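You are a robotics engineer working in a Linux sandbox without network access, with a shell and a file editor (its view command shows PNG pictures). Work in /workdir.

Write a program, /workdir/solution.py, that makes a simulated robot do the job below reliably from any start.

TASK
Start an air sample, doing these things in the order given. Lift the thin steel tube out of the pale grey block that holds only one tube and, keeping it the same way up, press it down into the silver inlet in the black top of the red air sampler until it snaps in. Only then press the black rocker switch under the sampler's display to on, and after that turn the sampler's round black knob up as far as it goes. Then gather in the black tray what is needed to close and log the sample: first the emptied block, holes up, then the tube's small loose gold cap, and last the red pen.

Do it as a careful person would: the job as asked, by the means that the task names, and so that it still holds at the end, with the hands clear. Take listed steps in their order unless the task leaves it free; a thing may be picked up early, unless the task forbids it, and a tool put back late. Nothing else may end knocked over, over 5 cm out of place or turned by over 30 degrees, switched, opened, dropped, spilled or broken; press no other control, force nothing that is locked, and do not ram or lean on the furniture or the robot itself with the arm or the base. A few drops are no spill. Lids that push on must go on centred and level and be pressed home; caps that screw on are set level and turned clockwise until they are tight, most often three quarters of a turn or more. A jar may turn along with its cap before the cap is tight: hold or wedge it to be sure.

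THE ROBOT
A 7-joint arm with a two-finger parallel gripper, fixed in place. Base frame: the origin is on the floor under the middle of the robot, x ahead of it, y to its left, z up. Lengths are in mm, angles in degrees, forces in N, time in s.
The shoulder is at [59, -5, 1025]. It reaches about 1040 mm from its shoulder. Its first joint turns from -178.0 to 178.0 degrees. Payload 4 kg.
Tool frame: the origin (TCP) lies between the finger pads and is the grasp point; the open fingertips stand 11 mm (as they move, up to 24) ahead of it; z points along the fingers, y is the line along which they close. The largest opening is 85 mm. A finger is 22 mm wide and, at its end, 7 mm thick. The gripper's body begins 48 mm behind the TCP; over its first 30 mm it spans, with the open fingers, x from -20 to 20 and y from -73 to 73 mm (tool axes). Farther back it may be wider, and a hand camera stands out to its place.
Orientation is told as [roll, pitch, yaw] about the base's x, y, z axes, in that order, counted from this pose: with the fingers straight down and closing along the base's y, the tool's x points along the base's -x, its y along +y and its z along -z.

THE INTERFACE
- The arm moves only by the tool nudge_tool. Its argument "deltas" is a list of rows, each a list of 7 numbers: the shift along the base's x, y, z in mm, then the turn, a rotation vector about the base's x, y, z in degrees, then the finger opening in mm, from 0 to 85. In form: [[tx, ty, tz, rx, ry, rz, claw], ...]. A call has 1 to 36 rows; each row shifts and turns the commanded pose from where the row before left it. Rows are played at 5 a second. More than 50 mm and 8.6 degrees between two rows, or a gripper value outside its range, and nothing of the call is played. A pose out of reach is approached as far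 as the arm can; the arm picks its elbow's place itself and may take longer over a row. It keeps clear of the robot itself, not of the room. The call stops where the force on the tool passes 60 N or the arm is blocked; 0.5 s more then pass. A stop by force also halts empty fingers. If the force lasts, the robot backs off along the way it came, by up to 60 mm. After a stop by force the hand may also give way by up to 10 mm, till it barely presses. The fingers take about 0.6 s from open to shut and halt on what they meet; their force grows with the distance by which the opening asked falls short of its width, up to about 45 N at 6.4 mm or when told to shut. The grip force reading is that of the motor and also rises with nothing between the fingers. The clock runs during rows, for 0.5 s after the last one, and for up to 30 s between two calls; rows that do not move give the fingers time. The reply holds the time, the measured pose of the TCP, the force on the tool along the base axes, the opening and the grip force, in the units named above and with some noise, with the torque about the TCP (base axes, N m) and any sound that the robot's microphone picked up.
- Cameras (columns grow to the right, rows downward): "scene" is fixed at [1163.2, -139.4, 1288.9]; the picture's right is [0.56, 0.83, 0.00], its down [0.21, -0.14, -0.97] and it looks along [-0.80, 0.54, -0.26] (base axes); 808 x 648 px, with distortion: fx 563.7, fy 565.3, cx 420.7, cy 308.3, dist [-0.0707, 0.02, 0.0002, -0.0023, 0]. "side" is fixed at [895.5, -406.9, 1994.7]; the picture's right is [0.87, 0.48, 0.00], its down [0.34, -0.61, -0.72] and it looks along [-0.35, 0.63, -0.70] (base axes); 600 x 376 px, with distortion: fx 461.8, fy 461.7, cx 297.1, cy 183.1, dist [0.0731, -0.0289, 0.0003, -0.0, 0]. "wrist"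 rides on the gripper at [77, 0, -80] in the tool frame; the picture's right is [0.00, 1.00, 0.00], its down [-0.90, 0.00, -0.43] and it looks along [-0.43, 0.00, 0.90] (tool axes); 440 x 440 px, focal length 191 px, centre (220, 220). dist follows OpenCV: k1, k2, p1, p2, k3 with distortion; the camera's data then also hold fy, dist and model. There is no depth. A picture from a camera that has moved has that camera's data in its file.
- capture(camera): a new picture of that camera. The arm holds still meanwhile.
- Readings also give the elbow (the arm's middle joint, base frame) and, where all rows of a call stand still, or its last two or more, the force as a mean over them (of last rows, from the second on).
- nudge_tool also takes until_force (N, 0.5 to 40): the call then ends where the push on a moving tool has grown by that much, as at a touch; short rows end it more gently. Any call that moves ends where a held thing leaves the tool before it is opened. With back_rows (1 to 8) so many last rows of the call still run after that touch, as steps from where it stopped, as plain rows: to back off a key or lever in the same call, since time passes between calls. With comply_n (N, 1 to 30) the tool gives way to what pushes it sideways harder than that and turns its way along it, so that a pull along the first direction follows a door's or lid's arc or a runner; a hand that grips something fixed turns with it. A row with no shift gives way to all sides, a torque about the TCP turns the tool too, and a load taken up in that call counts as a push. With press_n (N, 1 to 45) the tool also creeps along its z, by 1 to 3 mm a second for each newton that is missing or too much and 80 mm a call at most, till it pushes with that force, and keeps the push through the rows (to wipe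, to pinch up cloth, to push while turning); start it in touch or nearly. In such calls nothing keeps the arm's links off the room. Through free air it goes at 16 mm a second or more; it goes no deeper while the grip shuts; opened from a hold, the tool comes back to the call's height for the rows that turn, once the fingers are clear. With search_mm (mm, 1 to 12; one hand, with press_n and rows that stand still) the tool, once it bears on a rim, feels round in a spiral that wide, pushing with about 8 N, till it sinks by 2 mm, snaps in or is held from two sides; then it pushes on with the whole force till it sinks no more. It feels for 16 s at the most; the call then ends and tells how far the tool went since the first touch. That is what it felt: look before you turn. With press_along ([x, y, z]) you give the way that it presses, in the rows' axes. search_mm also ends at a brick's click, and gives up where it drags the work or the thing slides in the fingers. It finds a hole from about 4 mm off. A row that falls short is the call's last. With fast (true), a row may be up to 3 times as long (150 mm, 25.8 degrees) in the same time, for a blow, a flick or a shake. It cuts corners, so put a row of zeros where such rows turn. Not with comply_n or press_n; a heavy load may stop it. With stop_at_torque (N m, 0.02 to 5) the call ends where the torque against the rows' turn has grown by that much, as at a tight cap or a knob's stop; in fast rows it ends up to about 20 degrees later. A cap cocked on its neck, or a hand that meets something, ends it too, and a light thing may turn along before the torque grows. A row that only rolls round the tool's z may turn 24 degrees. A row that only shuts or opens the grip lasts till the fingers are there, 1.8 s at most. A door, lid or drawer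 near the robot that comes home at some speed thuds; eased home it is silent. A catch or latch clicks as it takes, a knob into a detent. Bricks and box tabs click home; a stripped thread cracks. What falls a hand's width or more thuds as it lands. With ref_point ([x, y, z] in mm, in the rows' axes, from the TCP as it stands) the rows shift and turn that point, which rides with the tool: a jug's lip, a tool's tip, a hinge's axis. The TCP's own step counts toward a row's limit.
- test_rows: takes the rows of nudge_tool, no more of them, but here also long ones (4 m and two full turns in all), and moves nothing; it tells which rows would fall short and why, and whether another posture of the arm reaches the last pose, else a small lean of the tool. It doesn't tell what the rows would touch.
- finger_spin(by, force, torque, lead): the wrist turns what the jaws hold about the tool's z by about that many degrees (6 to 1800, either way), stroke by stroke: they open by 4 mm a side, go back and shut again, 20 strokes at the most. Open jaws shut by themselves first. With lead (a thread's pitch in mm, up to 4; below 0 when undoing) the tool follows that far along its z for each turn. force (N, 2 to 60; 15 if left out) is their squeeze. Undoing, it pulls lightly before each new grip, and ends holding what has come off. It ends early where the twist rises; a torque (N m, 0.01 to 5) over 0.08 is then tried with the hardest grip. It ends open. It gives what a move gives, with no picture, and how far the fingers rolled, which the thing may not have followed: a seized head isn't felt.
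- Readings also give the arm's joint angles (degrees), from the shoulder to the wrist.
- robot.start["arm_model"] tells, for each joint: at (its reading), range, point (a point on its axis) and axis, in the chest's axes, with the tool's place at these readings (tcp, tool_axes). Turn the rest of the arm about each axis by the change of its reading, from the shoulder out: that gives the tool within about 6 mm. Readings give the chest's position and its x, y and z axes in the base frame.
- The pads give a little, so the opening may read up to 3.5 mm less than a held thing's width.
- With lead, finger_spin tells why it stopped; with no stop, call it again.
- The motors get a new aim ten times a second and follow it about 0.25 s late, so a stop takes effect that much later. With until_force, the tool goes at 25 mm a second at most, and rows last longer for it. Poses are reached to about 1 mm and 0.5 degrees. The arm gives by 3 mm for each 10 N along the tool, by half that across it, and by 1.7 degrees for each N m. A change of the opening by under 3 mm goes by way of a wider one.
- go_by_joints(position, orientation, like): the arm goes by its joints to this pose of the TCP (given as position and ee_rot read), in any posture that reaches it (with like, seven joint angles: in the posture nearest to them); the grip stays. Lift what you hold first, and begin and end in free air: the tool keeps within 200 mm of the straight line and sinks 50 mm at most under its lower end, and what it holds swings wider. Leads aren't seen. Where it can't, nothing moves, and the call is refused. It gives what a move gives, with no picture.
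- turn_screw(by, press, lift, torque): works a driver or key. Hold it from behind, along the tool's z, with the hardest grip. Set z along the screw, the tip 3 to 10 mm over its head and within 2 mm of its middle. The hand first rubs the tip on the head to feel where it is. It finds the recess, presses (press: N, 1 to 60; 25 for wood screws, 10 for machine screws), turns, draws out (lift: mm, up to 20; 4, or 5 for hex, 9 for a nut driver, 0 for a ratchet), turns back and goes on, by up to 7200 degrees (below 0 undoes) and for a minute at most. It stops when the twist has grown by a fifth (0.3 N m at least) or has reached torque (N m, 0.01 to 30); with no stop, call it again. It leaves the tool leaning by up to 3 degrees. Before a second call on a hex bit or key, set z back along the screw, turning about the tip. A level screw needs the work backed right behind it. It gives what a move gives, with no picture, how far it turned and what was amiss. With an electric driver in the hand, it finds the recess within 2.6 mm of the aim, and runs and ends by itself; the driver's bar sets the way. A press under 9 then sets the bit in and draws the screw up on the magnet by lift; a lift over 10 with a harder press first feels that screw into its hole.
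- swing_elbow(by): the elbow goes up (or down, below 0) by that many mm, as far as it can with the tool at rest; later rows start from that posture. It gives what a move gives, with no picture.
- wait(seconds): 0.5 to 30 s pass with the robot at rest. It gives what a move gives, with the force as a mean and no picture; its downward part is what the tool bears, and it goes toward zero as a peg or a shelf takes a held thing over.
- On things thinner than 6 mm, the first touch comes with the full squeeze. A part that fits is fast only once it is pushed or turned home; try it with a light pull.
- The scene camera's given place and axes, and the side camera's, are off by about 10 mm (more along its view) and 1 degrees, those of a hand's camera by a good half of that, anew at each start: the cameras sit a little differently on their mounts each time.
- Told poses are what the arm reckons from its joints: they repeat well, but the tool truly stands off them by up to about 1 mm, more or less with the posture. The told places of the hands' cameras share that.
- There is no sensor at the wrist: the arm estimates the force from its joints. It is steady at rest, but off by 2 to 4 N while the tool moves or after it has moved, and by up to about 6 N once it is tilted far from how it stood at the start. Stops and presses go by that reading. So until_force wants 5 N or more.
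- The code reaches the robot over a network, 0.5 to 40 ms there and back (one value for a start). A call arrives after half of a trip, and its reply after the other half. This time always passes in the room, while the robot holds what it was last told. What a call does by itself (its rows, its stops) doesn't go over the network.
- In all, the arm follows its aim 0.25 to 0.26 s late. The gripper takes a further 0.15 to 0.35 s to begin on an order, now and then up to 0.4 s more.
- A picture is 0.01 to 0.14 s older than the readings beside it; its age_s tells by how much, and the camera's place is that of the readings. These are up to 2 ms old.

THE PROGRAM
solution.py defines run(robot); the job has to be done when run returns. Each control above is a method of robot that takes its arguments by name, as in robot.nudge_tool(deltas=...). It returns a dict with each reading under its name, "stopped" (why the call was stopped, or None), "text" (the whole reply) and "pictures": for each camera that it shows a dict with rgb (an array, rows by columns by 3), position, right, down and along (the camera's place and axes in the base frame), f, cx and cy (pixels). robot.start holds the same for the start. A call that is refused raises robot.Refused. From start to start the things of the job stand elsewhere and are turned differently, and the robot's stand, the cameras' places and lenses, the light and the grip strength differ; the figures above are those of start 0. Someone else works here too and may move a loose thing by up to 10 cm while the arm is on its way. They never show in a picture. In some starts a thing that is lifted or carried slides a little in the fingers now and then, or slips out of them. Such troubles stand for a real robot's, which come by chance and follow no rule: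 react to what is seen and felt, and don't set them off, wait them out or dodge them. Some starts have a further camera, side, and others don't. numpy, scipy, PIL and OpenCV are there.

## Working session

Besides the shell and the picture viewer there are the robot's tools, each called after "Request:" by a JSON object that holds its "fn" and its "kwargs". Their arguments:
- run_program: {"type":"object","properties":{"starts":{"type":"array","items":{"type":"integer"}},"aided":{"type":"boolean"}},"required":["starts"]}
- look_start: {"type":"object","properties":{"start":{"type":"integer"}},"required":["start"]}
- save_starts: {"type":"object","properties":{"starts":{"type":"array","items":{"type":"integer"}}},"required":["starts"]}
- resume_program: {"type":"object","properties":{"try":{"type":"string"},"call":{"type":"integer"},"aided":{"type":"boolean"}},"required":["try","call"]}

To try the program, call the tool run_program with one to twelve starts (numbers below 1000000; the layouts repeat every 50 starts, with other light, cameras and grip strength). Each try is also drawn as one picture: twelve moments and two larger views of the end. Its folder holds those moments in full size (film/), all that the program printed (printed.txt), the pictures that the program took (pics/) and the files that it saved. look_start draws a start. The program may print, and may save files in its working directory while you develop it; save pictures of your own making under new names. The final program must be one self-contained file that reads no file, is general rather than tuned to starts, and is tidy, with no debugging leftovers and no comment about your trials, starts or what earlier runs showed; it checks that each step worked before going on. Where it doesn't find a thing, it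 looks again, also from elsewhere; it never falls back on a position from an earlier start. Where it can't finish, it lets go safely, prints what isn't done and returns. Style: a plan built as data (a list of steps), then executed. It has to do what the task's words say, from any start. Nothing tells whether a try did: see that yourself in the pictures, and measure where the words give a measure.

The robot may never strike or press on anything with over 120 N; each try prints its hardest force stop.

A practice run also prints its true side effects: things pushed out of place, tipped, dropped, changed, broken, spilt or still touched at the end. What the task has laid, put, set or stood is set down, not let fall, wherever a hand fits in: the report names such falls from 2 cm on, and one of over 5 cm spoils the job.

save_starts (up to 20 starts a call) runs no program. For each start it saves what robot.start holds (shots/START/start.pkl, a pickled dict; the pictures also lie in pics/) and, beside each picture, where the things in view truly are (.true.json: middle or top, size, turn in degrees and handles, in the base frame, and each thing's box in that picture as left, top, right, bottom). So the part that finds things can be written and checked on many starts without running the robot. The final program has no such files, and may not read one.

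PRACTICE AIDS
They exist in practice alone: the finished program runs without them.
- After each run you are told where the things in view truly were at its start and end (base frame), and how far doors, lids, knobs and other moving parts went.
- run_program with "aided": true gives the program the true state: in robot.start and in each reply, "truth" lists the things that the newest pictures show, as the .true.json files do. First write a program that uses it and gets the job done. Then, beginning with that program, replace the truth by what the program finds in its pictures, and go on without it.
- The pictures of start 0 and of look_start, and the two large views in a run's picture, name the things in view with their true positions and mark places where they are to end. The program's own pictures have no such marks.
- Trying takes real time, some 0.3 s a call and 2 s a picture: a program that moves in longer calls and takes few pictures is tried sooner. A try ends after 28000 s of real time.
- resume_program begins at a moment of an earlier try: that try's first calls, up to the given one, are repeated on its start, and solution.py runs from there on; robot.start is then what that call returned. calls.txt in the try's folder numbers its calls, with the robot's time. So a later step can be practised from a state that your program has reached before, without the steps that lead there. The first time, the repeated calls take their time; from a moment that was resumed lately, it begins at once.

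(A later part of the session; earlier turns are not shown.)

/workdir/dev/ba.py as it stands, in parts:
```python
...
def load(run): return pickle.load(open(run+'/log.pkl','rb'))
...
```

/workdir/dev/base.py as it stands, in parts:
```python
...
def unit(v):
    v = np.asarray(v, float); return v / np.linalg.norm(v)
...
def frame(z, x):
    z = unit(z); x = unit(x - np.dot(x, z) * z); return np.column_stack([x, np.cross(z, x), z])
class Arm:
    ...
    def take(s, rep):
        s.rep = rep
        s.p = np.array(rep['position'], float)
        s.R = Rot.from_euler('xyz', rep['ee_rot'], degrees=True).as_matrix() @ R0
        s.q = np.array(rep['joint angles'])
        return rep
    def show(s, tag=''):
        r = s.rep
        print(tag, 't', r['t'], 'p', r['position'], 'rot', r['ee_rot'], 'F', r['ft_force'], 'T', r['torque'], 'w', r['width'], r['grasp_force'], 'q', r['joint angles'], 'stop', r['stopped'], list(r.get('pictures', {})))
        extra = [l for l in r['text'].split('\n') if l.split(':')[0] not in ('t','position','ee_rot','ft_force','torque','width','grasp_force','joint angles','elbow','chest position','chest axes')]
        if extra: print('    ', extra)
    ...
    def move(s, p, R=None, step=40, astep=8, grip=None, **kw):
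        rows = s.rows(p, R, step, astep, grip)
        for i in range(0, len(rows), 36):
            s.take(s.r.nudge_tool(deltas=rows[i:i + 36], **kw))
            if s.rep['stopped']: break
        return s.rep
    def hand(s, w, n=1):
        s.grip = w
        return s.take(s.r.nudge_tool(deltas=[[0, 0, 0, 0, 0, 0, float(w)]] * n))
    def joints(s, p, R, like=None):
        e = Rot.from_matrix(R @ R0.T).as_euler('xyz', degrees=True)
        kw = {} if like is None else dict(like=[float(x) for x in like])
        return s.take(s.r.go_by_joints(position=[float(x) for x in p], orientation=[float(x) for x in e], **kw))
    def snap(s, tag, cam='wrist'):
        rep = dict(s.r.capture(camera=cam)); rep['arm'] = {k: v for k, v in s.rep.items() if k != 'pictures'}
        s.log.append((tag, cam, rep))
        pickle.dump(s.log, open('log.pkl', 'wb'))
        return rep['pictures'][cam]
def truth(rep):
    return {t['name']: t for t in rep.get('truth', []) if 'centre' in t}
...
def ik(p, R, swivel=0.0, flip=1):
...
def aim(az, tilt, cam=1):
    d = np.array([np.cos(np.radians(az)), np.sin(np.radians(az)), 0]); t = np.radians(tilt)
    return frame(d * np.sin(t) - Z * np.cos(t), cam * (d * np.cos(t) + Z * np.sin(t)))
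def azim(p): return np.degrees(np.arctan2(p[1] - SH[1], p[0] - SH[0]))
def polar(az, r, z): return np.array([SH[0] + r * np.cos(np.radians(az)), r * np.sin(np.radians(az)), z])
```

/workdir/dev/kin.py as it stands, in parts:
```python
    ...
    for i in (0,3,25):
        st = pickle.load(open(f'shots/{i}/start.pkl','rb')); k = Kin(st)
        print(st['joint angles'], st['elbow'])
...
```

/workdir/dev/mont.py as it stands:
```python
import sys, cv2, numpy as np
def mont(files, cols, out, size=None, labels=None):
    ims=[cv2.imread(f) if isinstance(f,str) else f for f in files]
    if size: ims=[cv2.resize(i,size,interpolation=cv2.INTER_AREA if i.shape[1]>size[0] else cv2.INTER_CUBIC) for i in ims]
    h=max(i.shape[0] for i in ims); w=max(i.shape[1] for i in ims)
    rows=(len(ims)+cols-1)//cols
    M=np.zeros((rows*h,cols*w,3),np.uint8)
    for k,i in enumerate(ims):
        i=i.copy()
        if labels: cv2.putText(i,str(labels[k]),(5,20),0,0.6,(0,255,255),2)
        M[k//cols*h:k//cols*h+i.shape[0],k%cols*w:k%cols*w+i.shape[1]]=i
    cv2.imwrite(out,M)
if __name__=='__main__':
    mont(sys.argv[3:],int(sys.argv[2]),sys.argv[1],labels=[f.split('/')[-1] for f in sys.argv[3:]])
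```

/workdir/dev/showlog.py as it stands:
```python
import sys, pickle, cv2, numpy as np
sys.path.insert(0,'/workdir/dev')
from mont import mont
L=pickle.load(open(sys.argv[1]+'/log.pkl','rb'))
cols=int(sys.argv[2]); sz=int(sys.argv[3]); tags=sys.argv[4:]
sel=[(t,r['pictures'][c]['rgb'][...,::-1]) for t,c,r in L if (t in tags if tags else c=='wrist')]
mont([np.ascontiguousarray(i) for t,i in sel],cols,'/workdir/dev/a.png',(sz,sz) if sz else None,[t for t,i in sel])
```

View /workdir/dev/a.png

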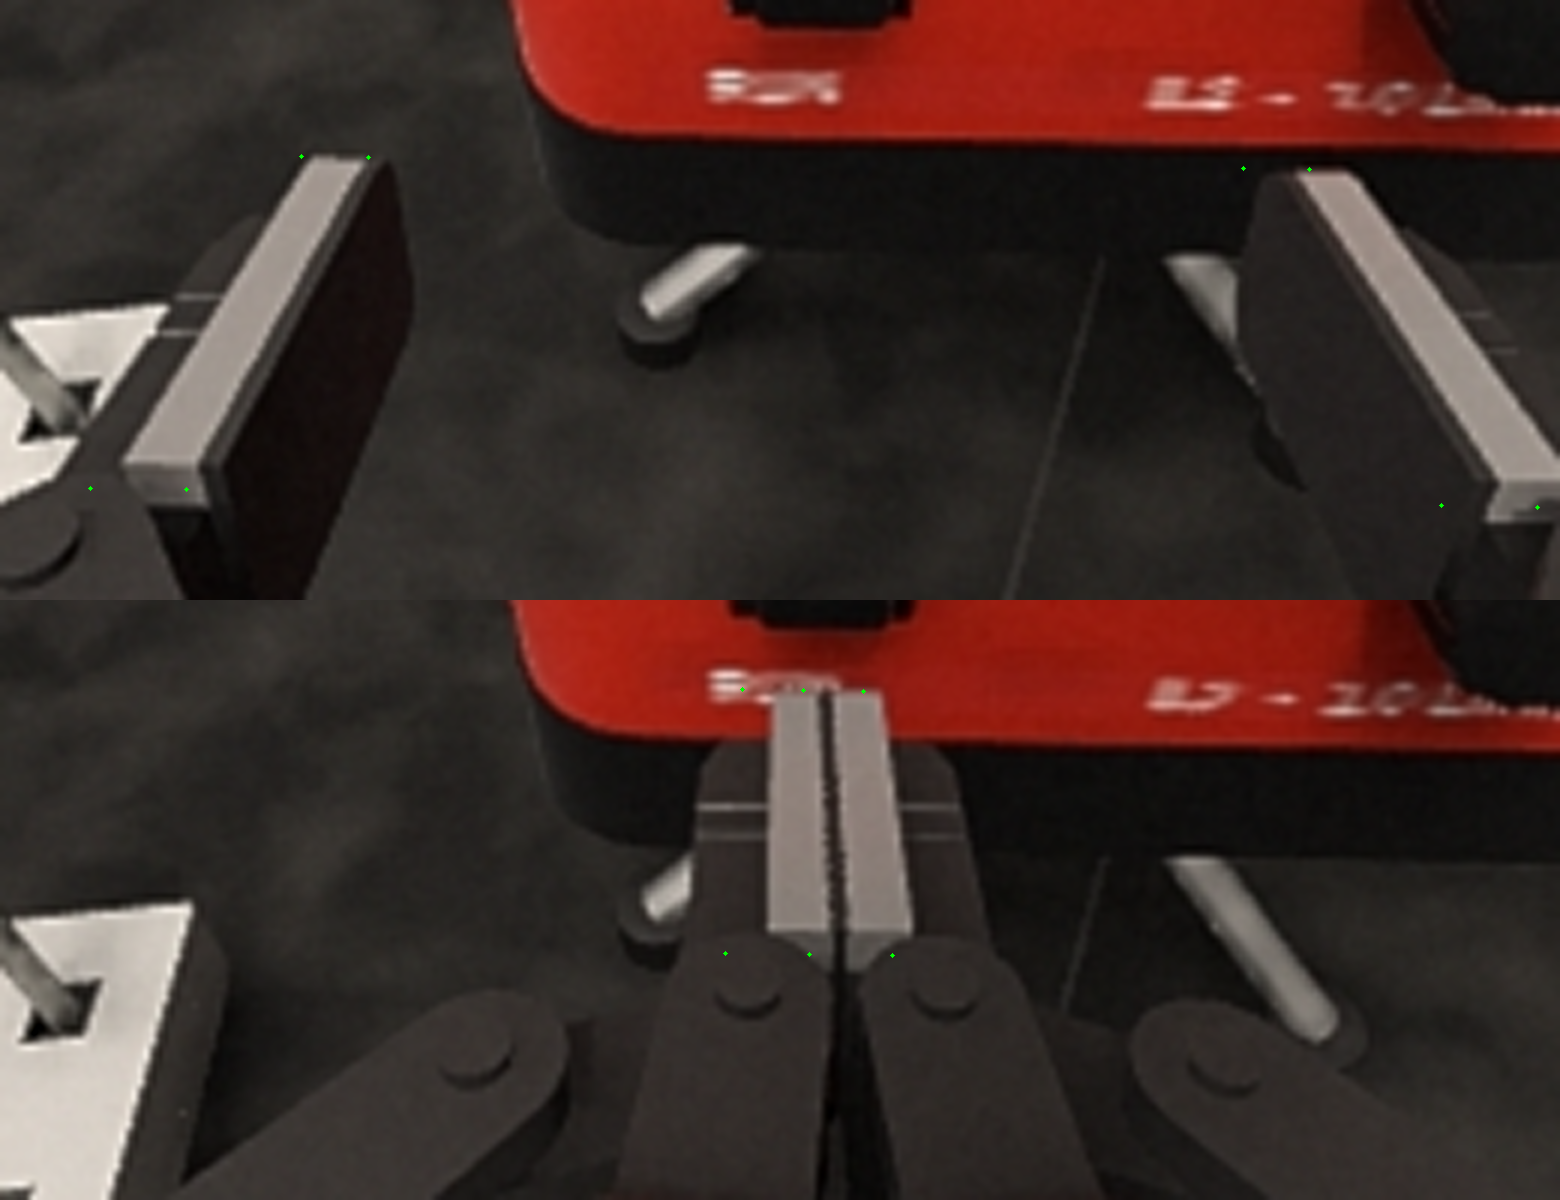

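```bash
cd /workdir && python3 - <<'E'
s=open('dev/base.py').read()
s=s.replace("""print(tag, 't', r['t'], 'p', r['position'], 'rot', r['ee_rot'], 'F', r['ft_force'], 'T', r['torque'], 'w', r['width'], r['grasp_force'], 'q', r['joint angles'], 'stop', r['stopped'], list(r.get('pictures', {})))""",
"""print(tag, r['t'], 'p', r['position'], 'F', r['ft_force'], 'T', r['torque'], 'w', r['width'], r['grasp_force'], r['stopped'] or '')""")
s=s.replace("'chest axes')]","'chest axes') and not l.startswith('joints allow')]")
open('dev/base.py','w').write(s)
E
cat > dev/e2.py <<'E'
def tell(a, *names):
    T = truth(a.log[-1][2])
    for n in names:
        if n in T: print('   TRUE', n, {k: T[n][k] for k in ('centre', 'tilt', 'yaw', 'now') if k in T[n]})
def run(robot):
    a = Arm(robot); T = truth(robot.start)
    S = np.array(T['air sampler']['centre']); B = np.array(T['tube block']['centre'])
    n = -unit(T['flow knob']['axis']); ex = np.cross(Z, n)
    inlet = S + n * 15.5; inlet[2] = 1198
    p, R = polar(0, 400, 1230), aim(0, 30)
    a.joints(p, R, ik(p, R))
    az = azim(B)
    a.move(polar(az, 500, 1150), aim(az, 45))
    a.move(polar(az, 560, 1000), aim(az, 70)); a.snap('b')
    tube = np.array(truth(a.log[-1][2])['sorbent tube']['centre']); tube[2] = 922
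    R = aim(azim(tube), 70); g = tube - R[:, 2] * 6
    a.move(g - R[:, 2] * 40, R, grip=40); a.move(g, R); a.move(g, R); a.show('at tube'); a.snap('g0')
    a.hand(0, 2); a.show('gripped'); a.snap('g1'); tell(a, 'sorbent tube', 'tube block')
    a.move(g + Z * 50, R, step=10); a.show('lifted'); a.snap('g2'); tell(a, 'sorbent tube', 'tube block')
    a.move(polar(az, 550, 1300), aim(az, 70)); a.show('up')
    R = aim(azim(inlet), 70); g = inlet + Z * 64 - R[:, 2] * 6; d = unit(R[:, 2] * [1, 1, 0])
    a.move(g + Z * 30 - d * 130, R); a.snap('i0'); tell(a, 'sorbent tube')
    a.move(g + Z * 20 - d * 40 + R[:, 1] * 60, R); a.snap('i1')
    a.move(g + Z * 10, R); a.move(g + Z * 10, R); a.show('over'); a.snap('i2'); a.snap('i2s', 'scene'); tell(a, 'sorbent tube')
    print(inlet)
    for k in range(12):
        a.take(robot.nudge_tool(deltas=[[0, 0, -1.5, 0, 0, 0, 0]] * 2)); a.show('down')
        if a.rep['ft_force'][2] > 25: break
    a.snap('i3'); a.snap('i3s', 'scene'); tell(a, 'sorbent tube', 'air sampler')
    for k in range(5):
        a.take(robot.nudge_tool(deltas=[[0, 0, 1.2, 0, 0, 0, 0]] * 2)); a.show('pull')
        if a.rep['ft_force'][2] < -6: break
    a.snap('i4'); tell(a, 'sorbent tube', 'air sampler')
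    a.hand(50); a.move(a.p - d * 80); a.snap('i5'); tell(a, 'sorbent tube', 'air sampler')
    K = np.array(T['flow knob']['centre']); W = np.array(T['sampler switch']['centre'])
    R = frame(-n - Z * 0.3, Z)
    a.move((K + W) / 2 + n * 120 + Z * 250, R, grip=0)
    a.move(W + n * 60, R); a.snap('s0')
    a.move(W + Z * 8 + n * 8 - R[:, 2] * 24 , R); a.show('pre')
    for k in range(8):
        a.take(robot.nudge_tool(deltas=[[*map(float, -n * 1), 0, 0, 0, 0]] * 2)); a.show('push'); print((a.p + R[:, 2] * 24 - W) @ n, np.array(a.rep['ft_force']) @ n)
        if np.array(a.rep['ft_force']) @ n > 8: break
    a.move(W + n * 60, R); a.snap('s1'); tell(a, 'sampler switch', 'air sampler')
    R = frame(-n - Z * 0.3, Z)
    a.move(K + n * 60, R, grip=60); a.snap('k0')
    g = K - n * 4 - R[:, 2] * 20
    a.move(g, R); a.move(g, R); a.show('at knob'); a.hand(20, 2); a.show('grip'); a.snap('k1')
    for k in range(3):
        ref = K - a.p
        a.take(robot.nudge_tool(deltas=[[0, 0, 0, *map(float, -n * 7.5), 20]] * 3, ref_point=[float(x) for x in ref])); a.show('turn'); a.snap('k%d' % (k + 2)); tell(a, 'flow knob', 'air sampler')
    a.hand(60); a.move(a.p + n * 60); a.snap('k5'); a.take(robot.wait(seconds=5)); a.show('w'); a.snap('k6')
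E
cat dev/base.py dev/e2.py > solution.py
```

```text
(no output)
```

Request:
{"fn": "run_program", "kwargs": {"starts": [0], "aided": true}}

```text
start 0: the program ran to its end; ended at 80 s after 72 calls; force stops 0; side effects: sampler knob was not taken as far as it goes; picture: runs/005_start0/film.png
truly, at the start (base frame, mm): air sampler middle [541.0, 667.0, 1025.0], turned -21.0 degrees; sampler switch middle [461.0, 600.0, 1026.0], turned to -11.0 degrees (shut -11.0, open 11.0); flow knob middle [544.0, 565.0, 1026.0], turned to -0.0 degrees (shut 0.0, open 180.0); tube block middle [307.0, 624.0, 867.0], turned -103.0 degrees; black tray top [587.0, 211.0, 854.0], turned -56.0 degrees; tube cap middle [297.0, 481.0, 858.0], turned -45.0 degrees; pen middle [364.0, 320.0, 857.0], turned 51.0 degrees; black tray middle [587.0, 211.0, 877.0], turned -56.0 degrees
truly, at the end (base frame, mm): air sampler middle [541.0, 667.0, 1025.0], turned -21.0 degrees; sampler switch middle [461.0, 600.0, 1027.0], turned to 11.0 degrees (shut -11.0, open 11.0); flow knob middle [544.0, 565.0, 1026.0], turned to 67.8 degrees (shut 0.0, open 180.0); tube block middle [307.0, 624.0, 867.0], turned -103.0 degrees; black tray top [587.0, 211.0, 854.0], turned -56.0 degrees; tube cap middle [297.0, 481.0, 858.0], turned -45.0 degrees; pen middle [364.0, 320.0, 857.0], turned 51.0 degrees; petri dish middle [658.0, 389.0, 859.0], turned -45.0 degrees; sorbent tube middle [535.0, 653.0, 1246.0], turned -118.0 degrees; ink pad middle [742.0, 558.0, 860.0], turned -45.0 degrees; black tray middle [587.0, 211.0, 877.0], turned -56.0 degrees; balance cord middle [885.0, 660.0, 870.0]; balance pan middle [956.0, 432.0, 945.0], turned -45.0 degrees;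 lab balance tare button middle [913.0, 305.0, 913.0], slid to -0.0 (shut 0.0, open 2.0)
truly, parts that move: sampler switch turns from -11 (shut) to 11 (open) degrees: -11 at the start, -11 to 11 on the way, 11 at the end; flow knob turns from 0 (shut) to 180 (open) degrees: -0 at the start, -0 to 67.8 on the way, 67.8 at the end; record drawer slides from 0 (shut) to 360 (open) mm: 0 at the start, 0 to 0 on the way, 0 at the end; lab balance tare button slides from 0 (shut) to 2 (open) mm: -0 at the start, -0 to -0 on the way, -0 at the end
4.3] F [3.3, 1.0, 19.6] T [-0.47, 0.46, 0.22] w 5.9 42.6 
pull 49.4 p [531.9, 647.4, 1264.3] F [2.3, -0.6, 16.8] T [-0.39, 0.35, 0.29] w 5.9 42.6 
pull 50.3 p [532.0, 647.5, 1264.3] F [2.7, -1.2, 14.8] T [-0.41, 0.23, 0.33] w 5.9 42.7 
   TRUE sorbent tube {'centre': [535.0, 653.0, 1246.0], 'tilt': 0, 'yaw': -118.0}
   TRUE air sampler {'centre': [541.0, 667.0, 1025.0], 'tilt': 0, 'yaw': -21.0}
   TRUE sorbent tube {'centre': [535.0, 653.0, 1246.0], 'tilt': 0, 'yaw': -118.0}
   TRUE air sampler {'centre': [541.0, 667.0, 1025.0], 'tilt': 0, 'yaw': -21.0}
pre 58.4 p [450.2, 570.5, 1040.8] F [1.7, -2.5, 1.6] T [-0.12, -0.04, 0.34] w 0.0 35.9 
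push 59.3 p [450.2, 571.5, 1041.5] F [-0.8, -5.0, 3.1] T [-0.25, 0.07, 0.11] w 0.0 34.6 
7.489096263127209 4.951635773416618
push 60.2 p [451.6, 573.9, 1040.0] F [0.6, -2.8, 2.0] T [-0.39, 0.04, 0.15] w 0.0 36.5 
     ['heard: click']
4.745541083688606 2.394594213632824
push 61.2 p [451.8, 576.2, 1041.0] F [0.1, -2.5, 2.7] T [-0.29, 0.08, -0.01] w 0.0 34.9 
2.528435637146597 2.295320835429453
push 62.1 p [451.8, 576.1, 1040.9] F [-1.8, -6.1, 3.3] T [-0.36, 0.12, 0.07] w 0.0 34.4 
2.621692446974027 6.338454784075829
push 63.0 p [451.7, 576.3, 1040.9] F [-4.9, -9.4, 3.0] T [-0.23, 0.03, 0.06] w 0.0 35.1 
2.4712782375750524 10.535011226309233
   TRUE sampler switch {'centre': [461.0, 600.0, 1027.0], 'now': 11.0}
   TRUE air sampler {'centre': [541.0, 667.0, 1025.0], 'tilt': 0, 'yaw': -21.0}
at knob 66.7 p [538.9, 550.8, 1032.1] F [-0.1, -0.7, 1.1] T [-0.24, 0.01, -0.2] w 60.5 0.1 
grip 68.2 p [538.7, 549.6, 1032.7] F [2.9, -1.6, 4.0] T [-0.49, 0.05, 0.51] w 34.0 44.6 
     ['mean force: [1.43, -1.22, 2.15]']
turn 69.4 p [541.2, 548.7, 1032.3] F [1.8, -1.2, 3.1] T [-0.24, 0.1, 0.03] w 34.0 44.4 
   TRUE flow knob {'centre': [544.0, 565.0, 1026.0], 'now': 22.8}
   TRUE air sampler {'centre': [541.0, 667.0, 1025.0], 'tilt': 0, 'yaw': -21.0}
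turn 70.6 p [543.3, 547.8, 1030.6] F [2.3, -2.0, 5.5] T [-0.42, 0.0, 0.37] w 34.0 45.0 
   TRUE flow knob {'centre': [544.0, 565.0, 1026.0], 'now': 45.3}
   TRUE air sampler {'centre': [541.0, 667.0, 1025.0], 'tilt': 0, 'yaw': -21.0}
turn 71.8 p [544.7, 547.3, 1028.6] F [3.4, -1.0, 4.6] T [-0.11, -0.06, 0.27] w 34.0 44.8 
   TRUE flow knob {'centre': [544.0, 565.0, 1026.0], 'now': 67.6}
   TRUE air sampler {'centre': [541.0, 667.0, 1025.0], 'tilt': 0, 'yaw': -21.0}
w 79.5 p [522.7, 492.5, 1027.2] F [1.9, -0.8, 2.2] T [-0.49, -0.05, 0.27] w 60.5 0.1 
     ['mean force: [1.99, -0.77, 1.96]']
```

```bash
cd /workdir && head -42 runs/005_start0/printed.txt | cut -c1-200; python3 dev/showlog.py runs/005_start0 4 0 g0 g1 g2 i0 i1 i2 i3 i5 s1 k1 k4 k6
```

```text
at tube 20.8 p [315.5, 658.4, 923.8] F [2.8, -1.8, 2.7] T [-0.43, 0.05, 0.24] w 40.3 0.1 
gripped 22.2 p [314.8, 659.1, 924.0] F [3.1, -2.2, 2.4] T [-0.21, 0.01, 0.39] w 5.9 42.4 
     ['mean force: [3.09, -2.08, 2.29]']
   TRUE sorbent tube {'centre': [316.0, 665.0, 905.0], 'tilt': 0, 'yaw': -103.0}
   TRUE tube block {'centre': [307.0, 624.0, 867.0], 'tilt': 0, 'yaw': -103.0}
lifted 24.2 p [314.3, 660.0, 974.7] F [1.9, -1.8, 1.7] T [-0.25, 0.09, 0.33] w 5.9 42.7 
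   TRUE sorbent tube {'centre': [316.0, 666.0, 956.0], 'tilt': 1, 'yaw': -103.0}
   TRUE tube block {'centre': [307.0, 624.0, 867.0], 'tilt': 0, 'yaw': -103.0}
up 27.6 p [263.0, 510.8, 1298.4] F [2.7, -1.6, 1.9] T [-0.25, 0.19, 0.25] w 5.9 43.0 
   TRUE sorbent tube {'centre': [457.0, 549.0, 1277.0], 'tilt': 1, 'yaw': -118.0}
over 34.2 p [531.5, 649.0, 1272.8] F [0.2, -1.1, 2.2] T [-0.37, 0.18, 0.05] w 5.9 42.5 
   TRUE sorbent tube {'centre': [534.0, 654.0, 1254.0], 'tilt': 0, 'yaw': -118.0}
[ 535.40459141  652.54519448 1198.        ]
down 35.3 p [531.1, 648.7, 1270.8] F [0.9, -1.3, 3.6] T [-0.49, 0.34, 0.25] w 5.9 42.9 
down 36.2 p [531.2, 648.9, 1268.0] F [0.3, -1.7, 3.4] T [-0.33, 0.32, 0.23] w 5.9 42.8 
down 37.1 p [531.3, 648.8, 1264.3] F [0.9, -1.8, 3.8] T [-0.39, 0.19, 0.33] w 5.9 43.4 
down 38.1 p [532.0, 648.0, 1264.2] F [0.1, -1.3, 5.6] T [-0.47, 0.22, 0.2] w 5.9 42.1 
     ['heard: snap']
down 39.0 p [532.3, 647.5, 1264.3] F [1.3, -2.5, 9.2] T [-0.54, 0.38, 0.3] w 5.9 42.1 
down 40.0 p [532.2, 647.4, 1264.4] F [1.1, -1.1, 11.8] T [-0.73, 0.36, 0.15] w 5.9 42.6 
down 40.9 p [532.1, 647.3, 1264.4] F [2.8, -0.4, 13.9] T [-0.64, 0.42, 0.38] w 5.9 42.8 
down 41.8 p [532.1, 647.2, 1264.4] F [3.2, 0.6, 15.9] T [-0.59, 0.43, 0.35] w 5.9 43.0 
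down 42.8 p [532.0, 647.1, 1264.4] F [3.1, 1.9, 18.0] T [-0.54, 0.45, 0.07] w 5.9 43.2 
down 43.7 p [531.9, 647.0, 1264.3] F [3.2, 2.2, 20.3] T [-0.63, 0.39, 0.11] w 5.9 42.7 
down 44.6 p [531.6, 646.9, 1264.3] F [2.7, 2.5, 22.7] T [-0.61, 0.35, 0.06] w 5.9 42.9 
down 45.6 p [531.4, 646.5, 1264.3] F [2.5, 2.9, 24.5] T [-0.45, 0.34, 0.0] w 5.9 42.5 
   TRUE sorbent tube {'centre': [535.0, 652.0, 1246.0], 'tilt': 1, 'yaw': -118.0}
   TRUE air sampler {'centre': [541.0, 667.0, 1025.0], 'tilt': 0, 'yaw': -21.0}
pull 46.6 p [531.8, 647.2, 1264.3] F [3.0, 1.4, 23.1] T [-0.42, 0.37, 0.28] w 5.9 43.0 
pull 47.5 p [531.7, 647.1, 1264.3] F [3.4, 1.6, 21.3] T [-0.41, 0.43, 0.31] w 5.9 42.9 
pull 48.5 p [531.8, 647.3, 1264.3] F [3.3, 1.0, 19.6] T [-0.47, 0.46, 0.22] w 5.9 42.6 
pull 49.4 p [531.9, 647.4, 1264.3] F [2.3, -0.6, 16.8] T [-0.39, 0.35, 0.29] w 5.9 42.6 
pull 50.3 p [532.0, 647.5, 1264.3] F [2.7, -1.2, 14.8] T [-0.41, 0.23, 0.33] w 5.9 42.7 
   TRUE sorbent tube {'centre': [535.0, 653.0, 1246.0], 'tilt': 0, 'yaw': -118.0}
   TRUE air sampler {'centre': [541.0, 667.0, 1025.0], 'tilt': 0, 'yaw': -21.0}
   TRUE sorbent tube {'centre': [535.0, 653.0, 1246.0], 'tilt': 0, 'yaw': -118.0}
   TRUE air sampler {'centre': [541.0, 667.0, 1025.0], 'tilt': 0, 'yaw': -21.0}
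pre 58.4 p [450.2, 570.5, 1040.8] F [1.7, -2.5, 1.6] T [-0.12, -0.04, 0.34] w 0.0 35.9 
push 59.3 p [450.2, 571.5, 1041.5] F [-0.8, -5.0, 3.1] T [-0.25, 0.07, 0.11] w 0.0 34.6 
7.489096263127209 4.951635773416618
push 60.2 p [451.6, 573.9, 1040.0] F [0.6, -2.8, 2.0] T [-0.39, 0.04, 0.15] w 0.0 36.5 
     ['heard: click']
```

View /workdir/dev/a.png

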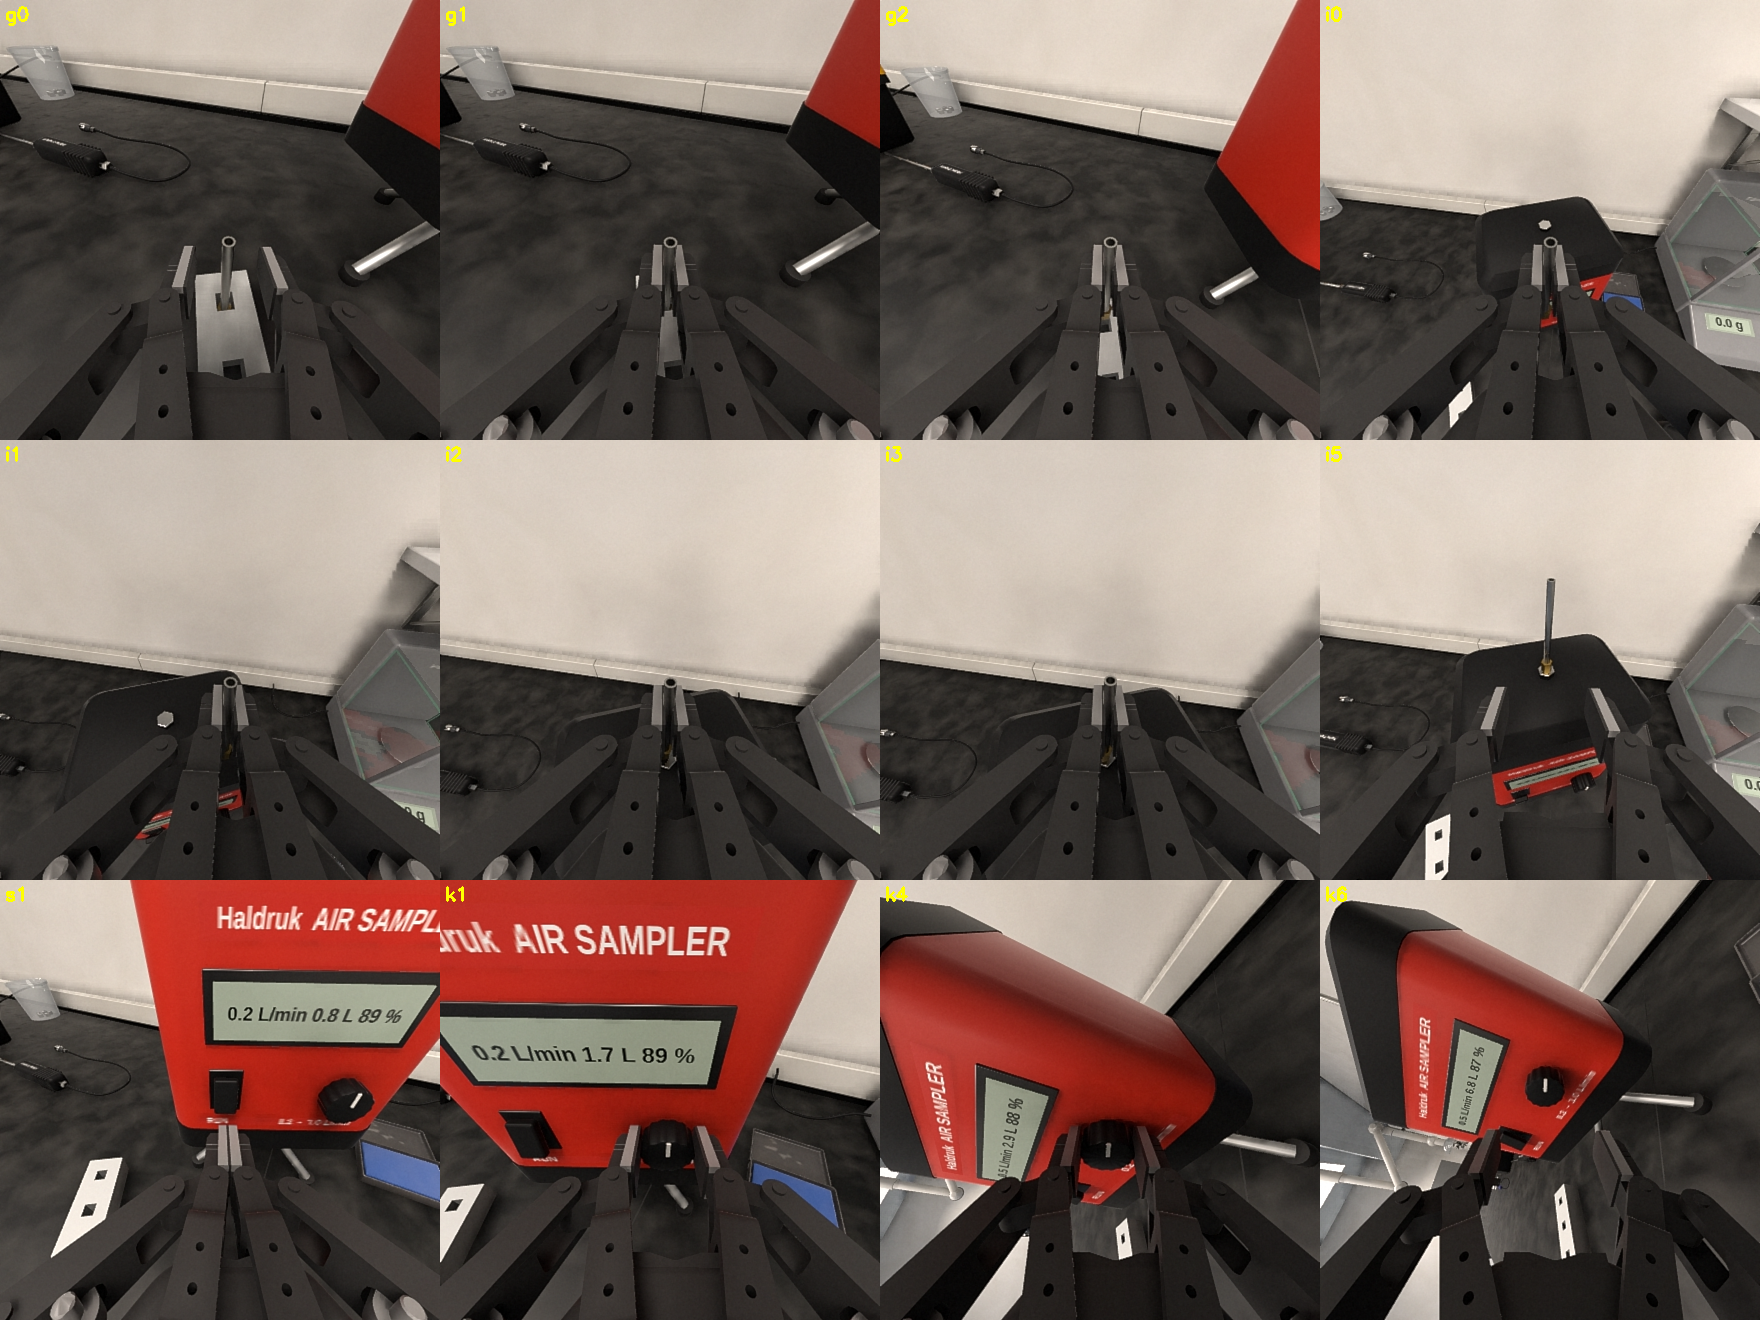

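```bash
cd /workdir && cat > dev/t.py <<'E'
import pickle, numpy as np, cv2
out=[]
for i,plane in ((25,'xz'),(38,'xz'),(0,'yz')):
    s=pickle.load(open(f'shots/{i}/start.pkl','rb')); pic=s['pictures']['scene']; p=np.array(s['position']); R=np.diag([-1.,1,-1])
    A=np.array([pic['right'],pic['down'],pic['along']])
    xs=np.arange(-130,130,0.5); zs=np.arange(-360,40,0.5); X,Zz=np.meshgrid(xs,zs)
    P=np.stack([X,0*X,Zz],-1) if plane=='xz' else np.stack([0*X,X,Zz],-1)
    c=(P@R.T+p-pic['position'])@A.T
    K=np.array([[pic['f'],0,pic['cx']],[0,pic['fy'],pic['cy']],[0,0,1]])
    uv=cv2.projectPoints(c.reshape(-1,3),np.zeros(3),np.zeros(3),K,pic['dist'])[0].reshape(*X.shape,2).astype(np.float32)
    im=cv2.remap((255*(pic['rgb'][...,::-1]/255.)**0.6).astype(np.uint8),uv[...,0],uv[...,1],cv2.INTER_CUBIC)
    for x in range(-100,101,50): cv2.line(im,(int((x+130)*2),0),(int((x+130)*2),800),(0,255,0),1); cv2.putText(im,str(x),(int((x+130)*2),790),0,0.5,(0,0,255),1)
    for z in range(-350,1,50): cv2.line(im,(0,int((z+360)*2)),(520,int((z+360)*2)),(0,255,0),1); cv2.putText(im,str(z),(0,int((z+360)*2)),0,0.5,(0,0,255),1)
    out.append(im)
cv2.imwrite('dev/a.png',np.hstack(out))
E
python3 dev/t.py
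```

```text
(no output)
```

View /workdir/dev/a.png

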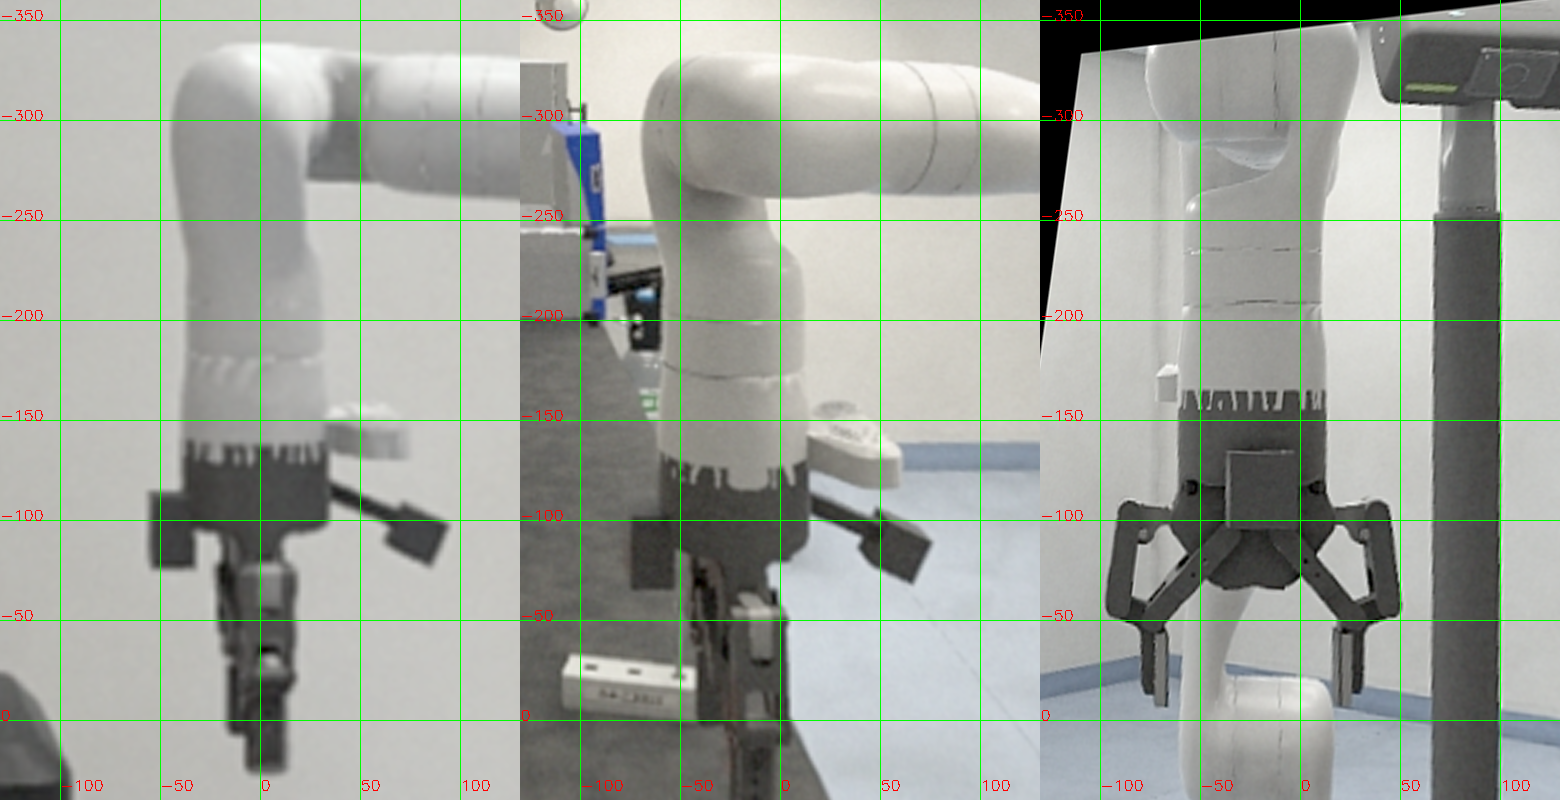

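```bash
cd /workdir && mkdir -p parts && cat > parts/10_geo.py <<'E'
# ---------------------------------------------------------------- geometry

X, Y, Z = np.eye(3)
FINGERS_DOWN = np.diag([-1.0, 1.0, -1.0])


def unit(v):
    v = np.asarray(v, float)
    return v / np.linalg.norm(v, axis=-1, keepdims=True)


def flat(v):
    return np.asarray(v, float) * [1, 1, 0]


def at_height(p, z):
    return np.array([p[0], p[1], z], float)


def wrap(angle, period=360):
    return (angle + period / 2) % period - period / 2


def heading(angle):
    return np.array([np.cos(np.radians(angle)), np.sin(np.radians(angle)), 0.0])


def bearing(v):
    return np.degrees(np.arctan2(v[1], v[0]))


def turn(axis, angle):
    """Rotation matrix, or a stack of them, about a unit axis."""
    return Rotation.from_rotvec(np.multiply.outer(angle, axis), degrees=True).as_matrix()


def aim(azimuth, tilt):
    """Tool axes with the fingers tilted from straight down toward an azimuth, camera on that side."""
    return turn(Z, azimuth) @ turn(Y, 180 - tilt) @ turn(Z, 180)


def place(points, pose):
    """Points of a thing that stands at pose = (x, y, z, yaw), in the base frame."""
    return np.asarray(points, float) @ turn(Z, pose[3]).T + pose[:3]


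def fingertip(opening):
    """How far the fingertips stand ahead of the TCP."""
    return np.sqrt(57.15 ** 2 - (opening / 2 - 5.7) ** 2) - 32.85


def rounded_box(half_x, half_y, radius, z, spacing):
    """Points round a rectangle with round corners, with their outward normals."""
    points, normals = [], []
    for k in range(4):
        long, short = ((half_x, half_y), (half_y, half_x))[k % 2]
        along = np.arange(radius - short + spacing / 2, short - radius, spacing)
        arc = np.radians(np.linspace(15, 75, 3))
        normal = np.vstack([np.tile(X, (len(along), 1)), np.column_stack([np.cos(arc), np.sin(arc), 0 * arc])])
        core = np.column_stack([np.full(len(normal), long - radius),
                                np.r_[along, np.full(3, short - radius)], np.full(len(normal), z)])
        points.append((core + radius * normal) @ turn(Z, 90 * k).T)
        normals.append(normal @ turn(Z, 90 * k).T)
    return np.vstack(points), np.vstack(normals)


def outline(corners, spacing, sides=None, margin=0.12):
    """Samples along a flat convex polygon: rows of (point, direction along it, direction inward)."""
    corners = np.asarray(corners, float)
    rows = []
    for k in range(len(corners)) if sides is None else sides:
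        a, b = corners[k], corners[(k + 1) % len(corners)]
        along, inward = unit(b - a), corners.mean(0) - a
        inward = unit(inward - along * (inward @ along))
        count = max(2, round(np.linalg.norm(b - a) / spacing))
        rows += [(a + (b - a) * s, along, inward) for s in np.linspace(margin, 1 - margin, count)]
    return np.array(rows)


def placed_edges(edges, pose):
    moved = edges @ turn(Z, pose[3]).T
    moved[:, 0] += pose[:3]
    return moved


E
cat > dev/vis0.py <<'E'
import numpy as np, cv2, pickle, sys, time
from scipy.spatial.transform import Rotation
from scipy.optimize import least_squares
np.set_printoptions(precision=2,suppress=True,linewidth=170)
exec(open('/workdir/parts/10_geo.py').read())
CAMERA_AT=np.array([77.,0,-80]); CAMERA_AXES=turn(Y,-25.5)@turn(Z,90)
def sample(image,uv):
    uv=np.asarray(uv,np.float32); s=uv.shape[:-1]
    from scipy.ndimage import map_coordinates
    return map_coordinates(image,[uv[...,1].ravel()-.5,uv[...,0].ravel()-.5],order=1,mode='nearest').reshape(s)
def trace(image,project,edges,reach):
    uv=project(edges[:,0]); t=unit(project(edges[:,0]+0.2*edges[:,1])-uv); n=t[:,::-1]*[1,-1]
    n*=np.sign(np.sum((project(edges[:,0]+0.2*edges[:,2])-uv)*n,1))[:,None]
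    s=np.arange(-reach-1,reach+1.01,0.25)
    prof=sample(image,uv[:,None]+s[:,None]*n[:,None]); g=prof[:,4:]-prof[:,:-4]; s=s[2:-2]
    k=np.argmax(g[:,2:-2],1)+2; idx=k[:,None]+np.arange(-2,3); w=np.take_along_axis(g,idx,1); peak=w[:,2]
    a,b,c=w[:,0],w[:,2],w[:,4]; off=s[k]+0.5*np.clip(0.5*(a-c)/np.minimum(a-2*b+c,-1e-6),-1,1)
    return uv+off[:,None]*n,n,peak
def camproj(m,f=191.4):
    o=CAMERA_AT+CAMERA_AXES@m[:3]; A=CAMERA_AXES@Rotation.from_rotvec(m[3:],degrees=True).as_matrix()
    def pr(P):
        c=(P-o)@A; return c[...,:2]/c[...,2:]*f+220
    return pr
def pads(w,g=(1.2,6.3,0,35.5,11)):
    t=fingertip(w)+g[2]
    return np.vstack([outline([[g[4],s*(w/2+g[0]),t],[g[4],s*(w/2+g[1]),t],[g[4],s*(w/2+g[1]),t-g[3]],[g[4],s*(w/2+g[0]),t-g[3]]],3,margin=0.25) for s in (-1,1)])
def gray(rgb): return cv2.GaussianBlur(rgb.astype(np.float32).mean(2),(0,0),0.7)
E
cat > dev/t.py <<'E'
exec(open('dev/vis0.py').read())
print(CAMERA_AXES, aim(0,30))
sys.path.insert(0,'dev'); import ba
L=ba.load('runs/004_start0')+ba.load('runs/005_start0')
L=[(t,r['pictures'][c],r['arm']['width']) for t,c,r in L if c=='wrist']
m=np.load('dev/m0.npy'); m[0]-=2.3
use=[x for x in L if x[0] in ('b0','b1','c0','c1','p0','t0','f1','f2','f3','g0','s0','s1','k0','k5')]
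g=np.array([1.2,6.3,0,35.5,11])
for reach in (4,2,1.5):
    M=[]
    for t,pic,w in use:
        uv,n,s=trace(gray(pic['rgb']),camproj(m),pads(w,g),reach); M.append((w,uv,n,s>3))
    def res(x):
        mm=np.r_[x[:3],m[3:]]; gg=[x[3],x[4],0,x[5],11]
        return np.concatenate([np.sum((camproj(mm)(pads(w,gg)[:,0])-uv)*n,1)[ok] for w,uv,n,ok in M])
    r=least_squares(res,np.r_[m[:3],g[0],g[1],g[3]],loss='cauchy',f_scale=0.4); m[:3]=r.x[:3]; g[[0,1,3]]=r.x[3:]
    print(r.x,np.median(np.abs(r.fun)))
for (t,pic,w),(w,uv,n,ok) in zip(use,M):
    rr=least_squares(lambda x:np.sum((camproj(np.r_[x,m[3:]])(pads(w,g)[:,0])-uv)*n,1)[ok],m[:3],loss='cauchy',f_scale=0.4); print(t,w,rr.x,np.median(np.abs(rr.fun)).round(2))
np.save('dev/m1.npy',m)
D={t:p for t,p,w in L[:16]}; tri=ba.tri
c,s=np.cos(np.radians(-21)),np.sin(np.radians(-21)); Rl=np.array([[c,-s,0],[s,c,0],[0,0,1]]); C=np.array([541,667,0])
P,e=tri([(D['top1'],np.array([232.58,340.44])),(D['top0'],np.array([229.1,366])),(D['ov45'],np.array([160.06,105.55])),(D['ov80'],np.array([426,135]))],m); print('inlet',(P-C)@Rl,e)
P,e=tri([(D['f1'],np.array([228.3,228.5])),(D['f2'],np.array([358,232.5])),(D['f0'],np.array([272,132.5]))],m); print('knob ctr',(P-C)@Rl,e)
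P,e=tri([(D['b1'],np.array([219.7,213.5])),(D['b2'],np.array([219,141.3])),(D['f3'],np.array([72.5,266.3]))],m); print('tube top',P,e)
E
python3 dev/t.py
```

```text
[[ 0.   -0.9  -0.43]
 [ 1.    0.    0.  ]
 [ 0.   -0.43  0.9 ]] [[ 0.87  0.    0.5 ]
 [ 0.   -1.    0.  ]
 [ 0.5   0.   -0.87]]Traceback (most recent call last):
  File "/workdir/dev/t.py", line 16, in <module>
    r=least_squares(res,np.r_[m[:3],g[0],g[1],g[3]],loss='cauchy',f_scale=0.4); m[:3]=r.x[:3]; g[[0,1,3]]=r.x[3:]
    return func(*args, **kwargs)
    result = trf(vector_fun.fun, vector_fun.jac, x0, f0, J0, lb, ub, ftol, xtol,
                 gtol, max_nfev, x_scale, loss_function, tr_solver,
                 tr_options.copy(), verbose, callback=callback_wrapped)
    return trf_no_bounds(
        fun, jac, x0, f0, J0, ftol, xtol, gtol, max_nfev, x_scale,
        loss_function, tr_solver, tr_options, verbose, callback=callback)
    f_new = fun(x_new)
    self._update_fun()
    ~~~~~~~~~~~~~~~~^^
    self.f = self.fun_wrapped(xp_copy(self.x))
             ~~~~~~~~~~~~~~~~^^^^^^^^^^^^^^^^^
    return np.atleast_1d(self.fun(x))
                         ~~~~~~~~^^^
    return self.f(x, *self.args, **self.kwargs)
           ~~~~~~^^^^^^^^^^^^^^^^^^^^^^^^^^^^^^
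  File "/workdir/dev/t.py", line 15, in res
    return np.concatenate([np.sum((camproj(mm)(pads(w,gg)[:,0])-uv)*n,1)[ok] for w,uv,n,ok in M])
                                   ~~~~~~~~~~~~~~~~~~~~~~~~~~~~^~~
ValueError: operands could not be broadcast together with shapes (60,2) (56,2) 
```

```bash
cd /workdir && sed -i 's/,3,margin=0.25)/,4.3,margin=0.25)/' dev/vis0.py && python3 dev/t.py
```

```text
[[ 0.   -0.9  -0.43]
 [ 1.    0.    0.  ]
 [ 0.   -0.43  0.9 ]] [[ 0.87  0.    0.5 ]
 [ 0.   -1.    0.  ]
 [ 0.5   0.   -0.87]]Traceback (most recent call last):
  File "/workdir/dev/t.py", line 16, in <module>
    r=least_squares(res,np.r_[m[:3],g[0],g[1],g[3]],loss='cauchy',f_scale=0.4); m[:3]=r.x[:3]; g[[0,1,3]]=r.x[3:]
    return func(*args, **kwargs)
    result = trf(vector_fun.fun, vector_fun.jac, x0, f0, J0, lb, ub, ftol, xtol,
                 gtol, max_nfev, x_scale, loss_function, tr_solver,
                 tr_options.copy(), verbose, callback=callback_wrapped)
    return trf_no_bounds(
        fun, jac, x0, f0, J0, ftol, xtol, gtol, max_nfev, x_scale,
        loss_function, tr_solver, tr_options, verbose, callback=callback)
    f_new = fun(x_new)
    self._update_fun()
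    ~~~~~~~~~~~~~~~~^^
    self.f = self.fun_wrapped(xp_copy(self.x))
             ~~~~~~~~~~~~~~~~^^^^^^^^^^^^^^^^^
    return np.atleast_1d(self.fun(x))
                         ~~~~~~~~^^^
    return self.f(x, *self.args, **self.kwargs)
           ~~~~~~^^^^^^^^^^^^^^^^^^^^^^^^^^^^^^
  File "/workdir/dev/t.py", line 15, in res
    return np.concatenate([np.sum((camproj(mm)(pads(w,gg)[:,0])-uv)*n,1)[ok] for w,uv,n,ok in M])
                                   ~~~~~~~~~~~~~~~~~~~~~~~~~~~~^~~
ValueError: operands could not be broadcast together with shapes (36,2) (40,2) 
```

```bash
cd /workdir && python3 - <<'E'
s=open('dev/vis0.py').read()
i=s.index('def pads'); j=s.index('def gray')
s=s[:i]+'''def pads(w,g=(1.2,6.3,0,35.5,11)):
    t=fingertip(w)+g[2]; e=np.vstack([outline([[0,0,0],[0,s*5,0],[0,s*5,-35],[0,0,-35]],3,margin=0.25) for s in (-1,1)])
    sg=np.repeat([-1,1],len(e)//2)
    e[:,0,0]=g[4]; e[:,0,1]=sg*(w/2+g[0])+e[:,0,1]/5*(g[1]-g[0]); e[:,0,2]=t+e[:,0,2]/35*g[3]
    return e
'''+s[j:]
open('dev/vis0.py','w').write(s)
E
python3 dev/t.py 2>&1 | tail -22
```

```text
 [ 0.   -1.    0.  ]
 [ 0.5   0.   -0.87]]
[-5.08 -0.75  4.13  0.69  5.77 33.34] 0.14470893763454196
[-5.08 -0.76  4.21  0.7   5.76 33.28] 0.13299380933492908
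[-5.08 -0.76  4.21  0.7   5.76 33.29] 0.13361723635889083
b0 85.1 [-5.09 -0.75  4.15] 0.07
b1 85.1 [-5.1  -0.77  4.14] 0.07
c0 85.1 [-5.09 -0.75  4.1 ] 0.05
c1 85.1 [-5.09 -0.72  4.13] 0.04
p0 85.1 [-5.08 -0.72  4.07] 0.07
t0 85.1 [-5.08 -0.74  4.1 ] 0.06
f1 85.1 [-5.07 -0.74  4.07] 0.06
f2 85.1 [-5.11 -0.72  4.09] 0.05
f3 0.0 [-5.12 -1.39  3.2 ] 0.15
g0 40.3 [-4.99 -0.31  6.17] 0.12
s0 0.0 [-5.03 -1.1   3.89] 0.18
s1 0.0 [-5.04 -1.14  3.81] 0.18
k0 60.5 [-5.07 -0.72  4.7 ] 0.09
k5 60.5 [-5.12 -0.71  4.79] 0.07
inlet [   1.62  -10.59 1193.17] [array([ 0.1, -0.2]), array([ 0.4, -0. ]), array([-0.2,  0.3]), array([ 0.2, -0.2])]
knob ctr [  40.85  -98.35 1024.83] [array([0.3, 0. ]), array([0.2, 0.3]), array([-0.3, -0.2])]
tube top [318.47 667.11 950.92] [array([ 0.2, -1.8]), array([0.7, 0.1]), array([-1.5,  1.1])]
```

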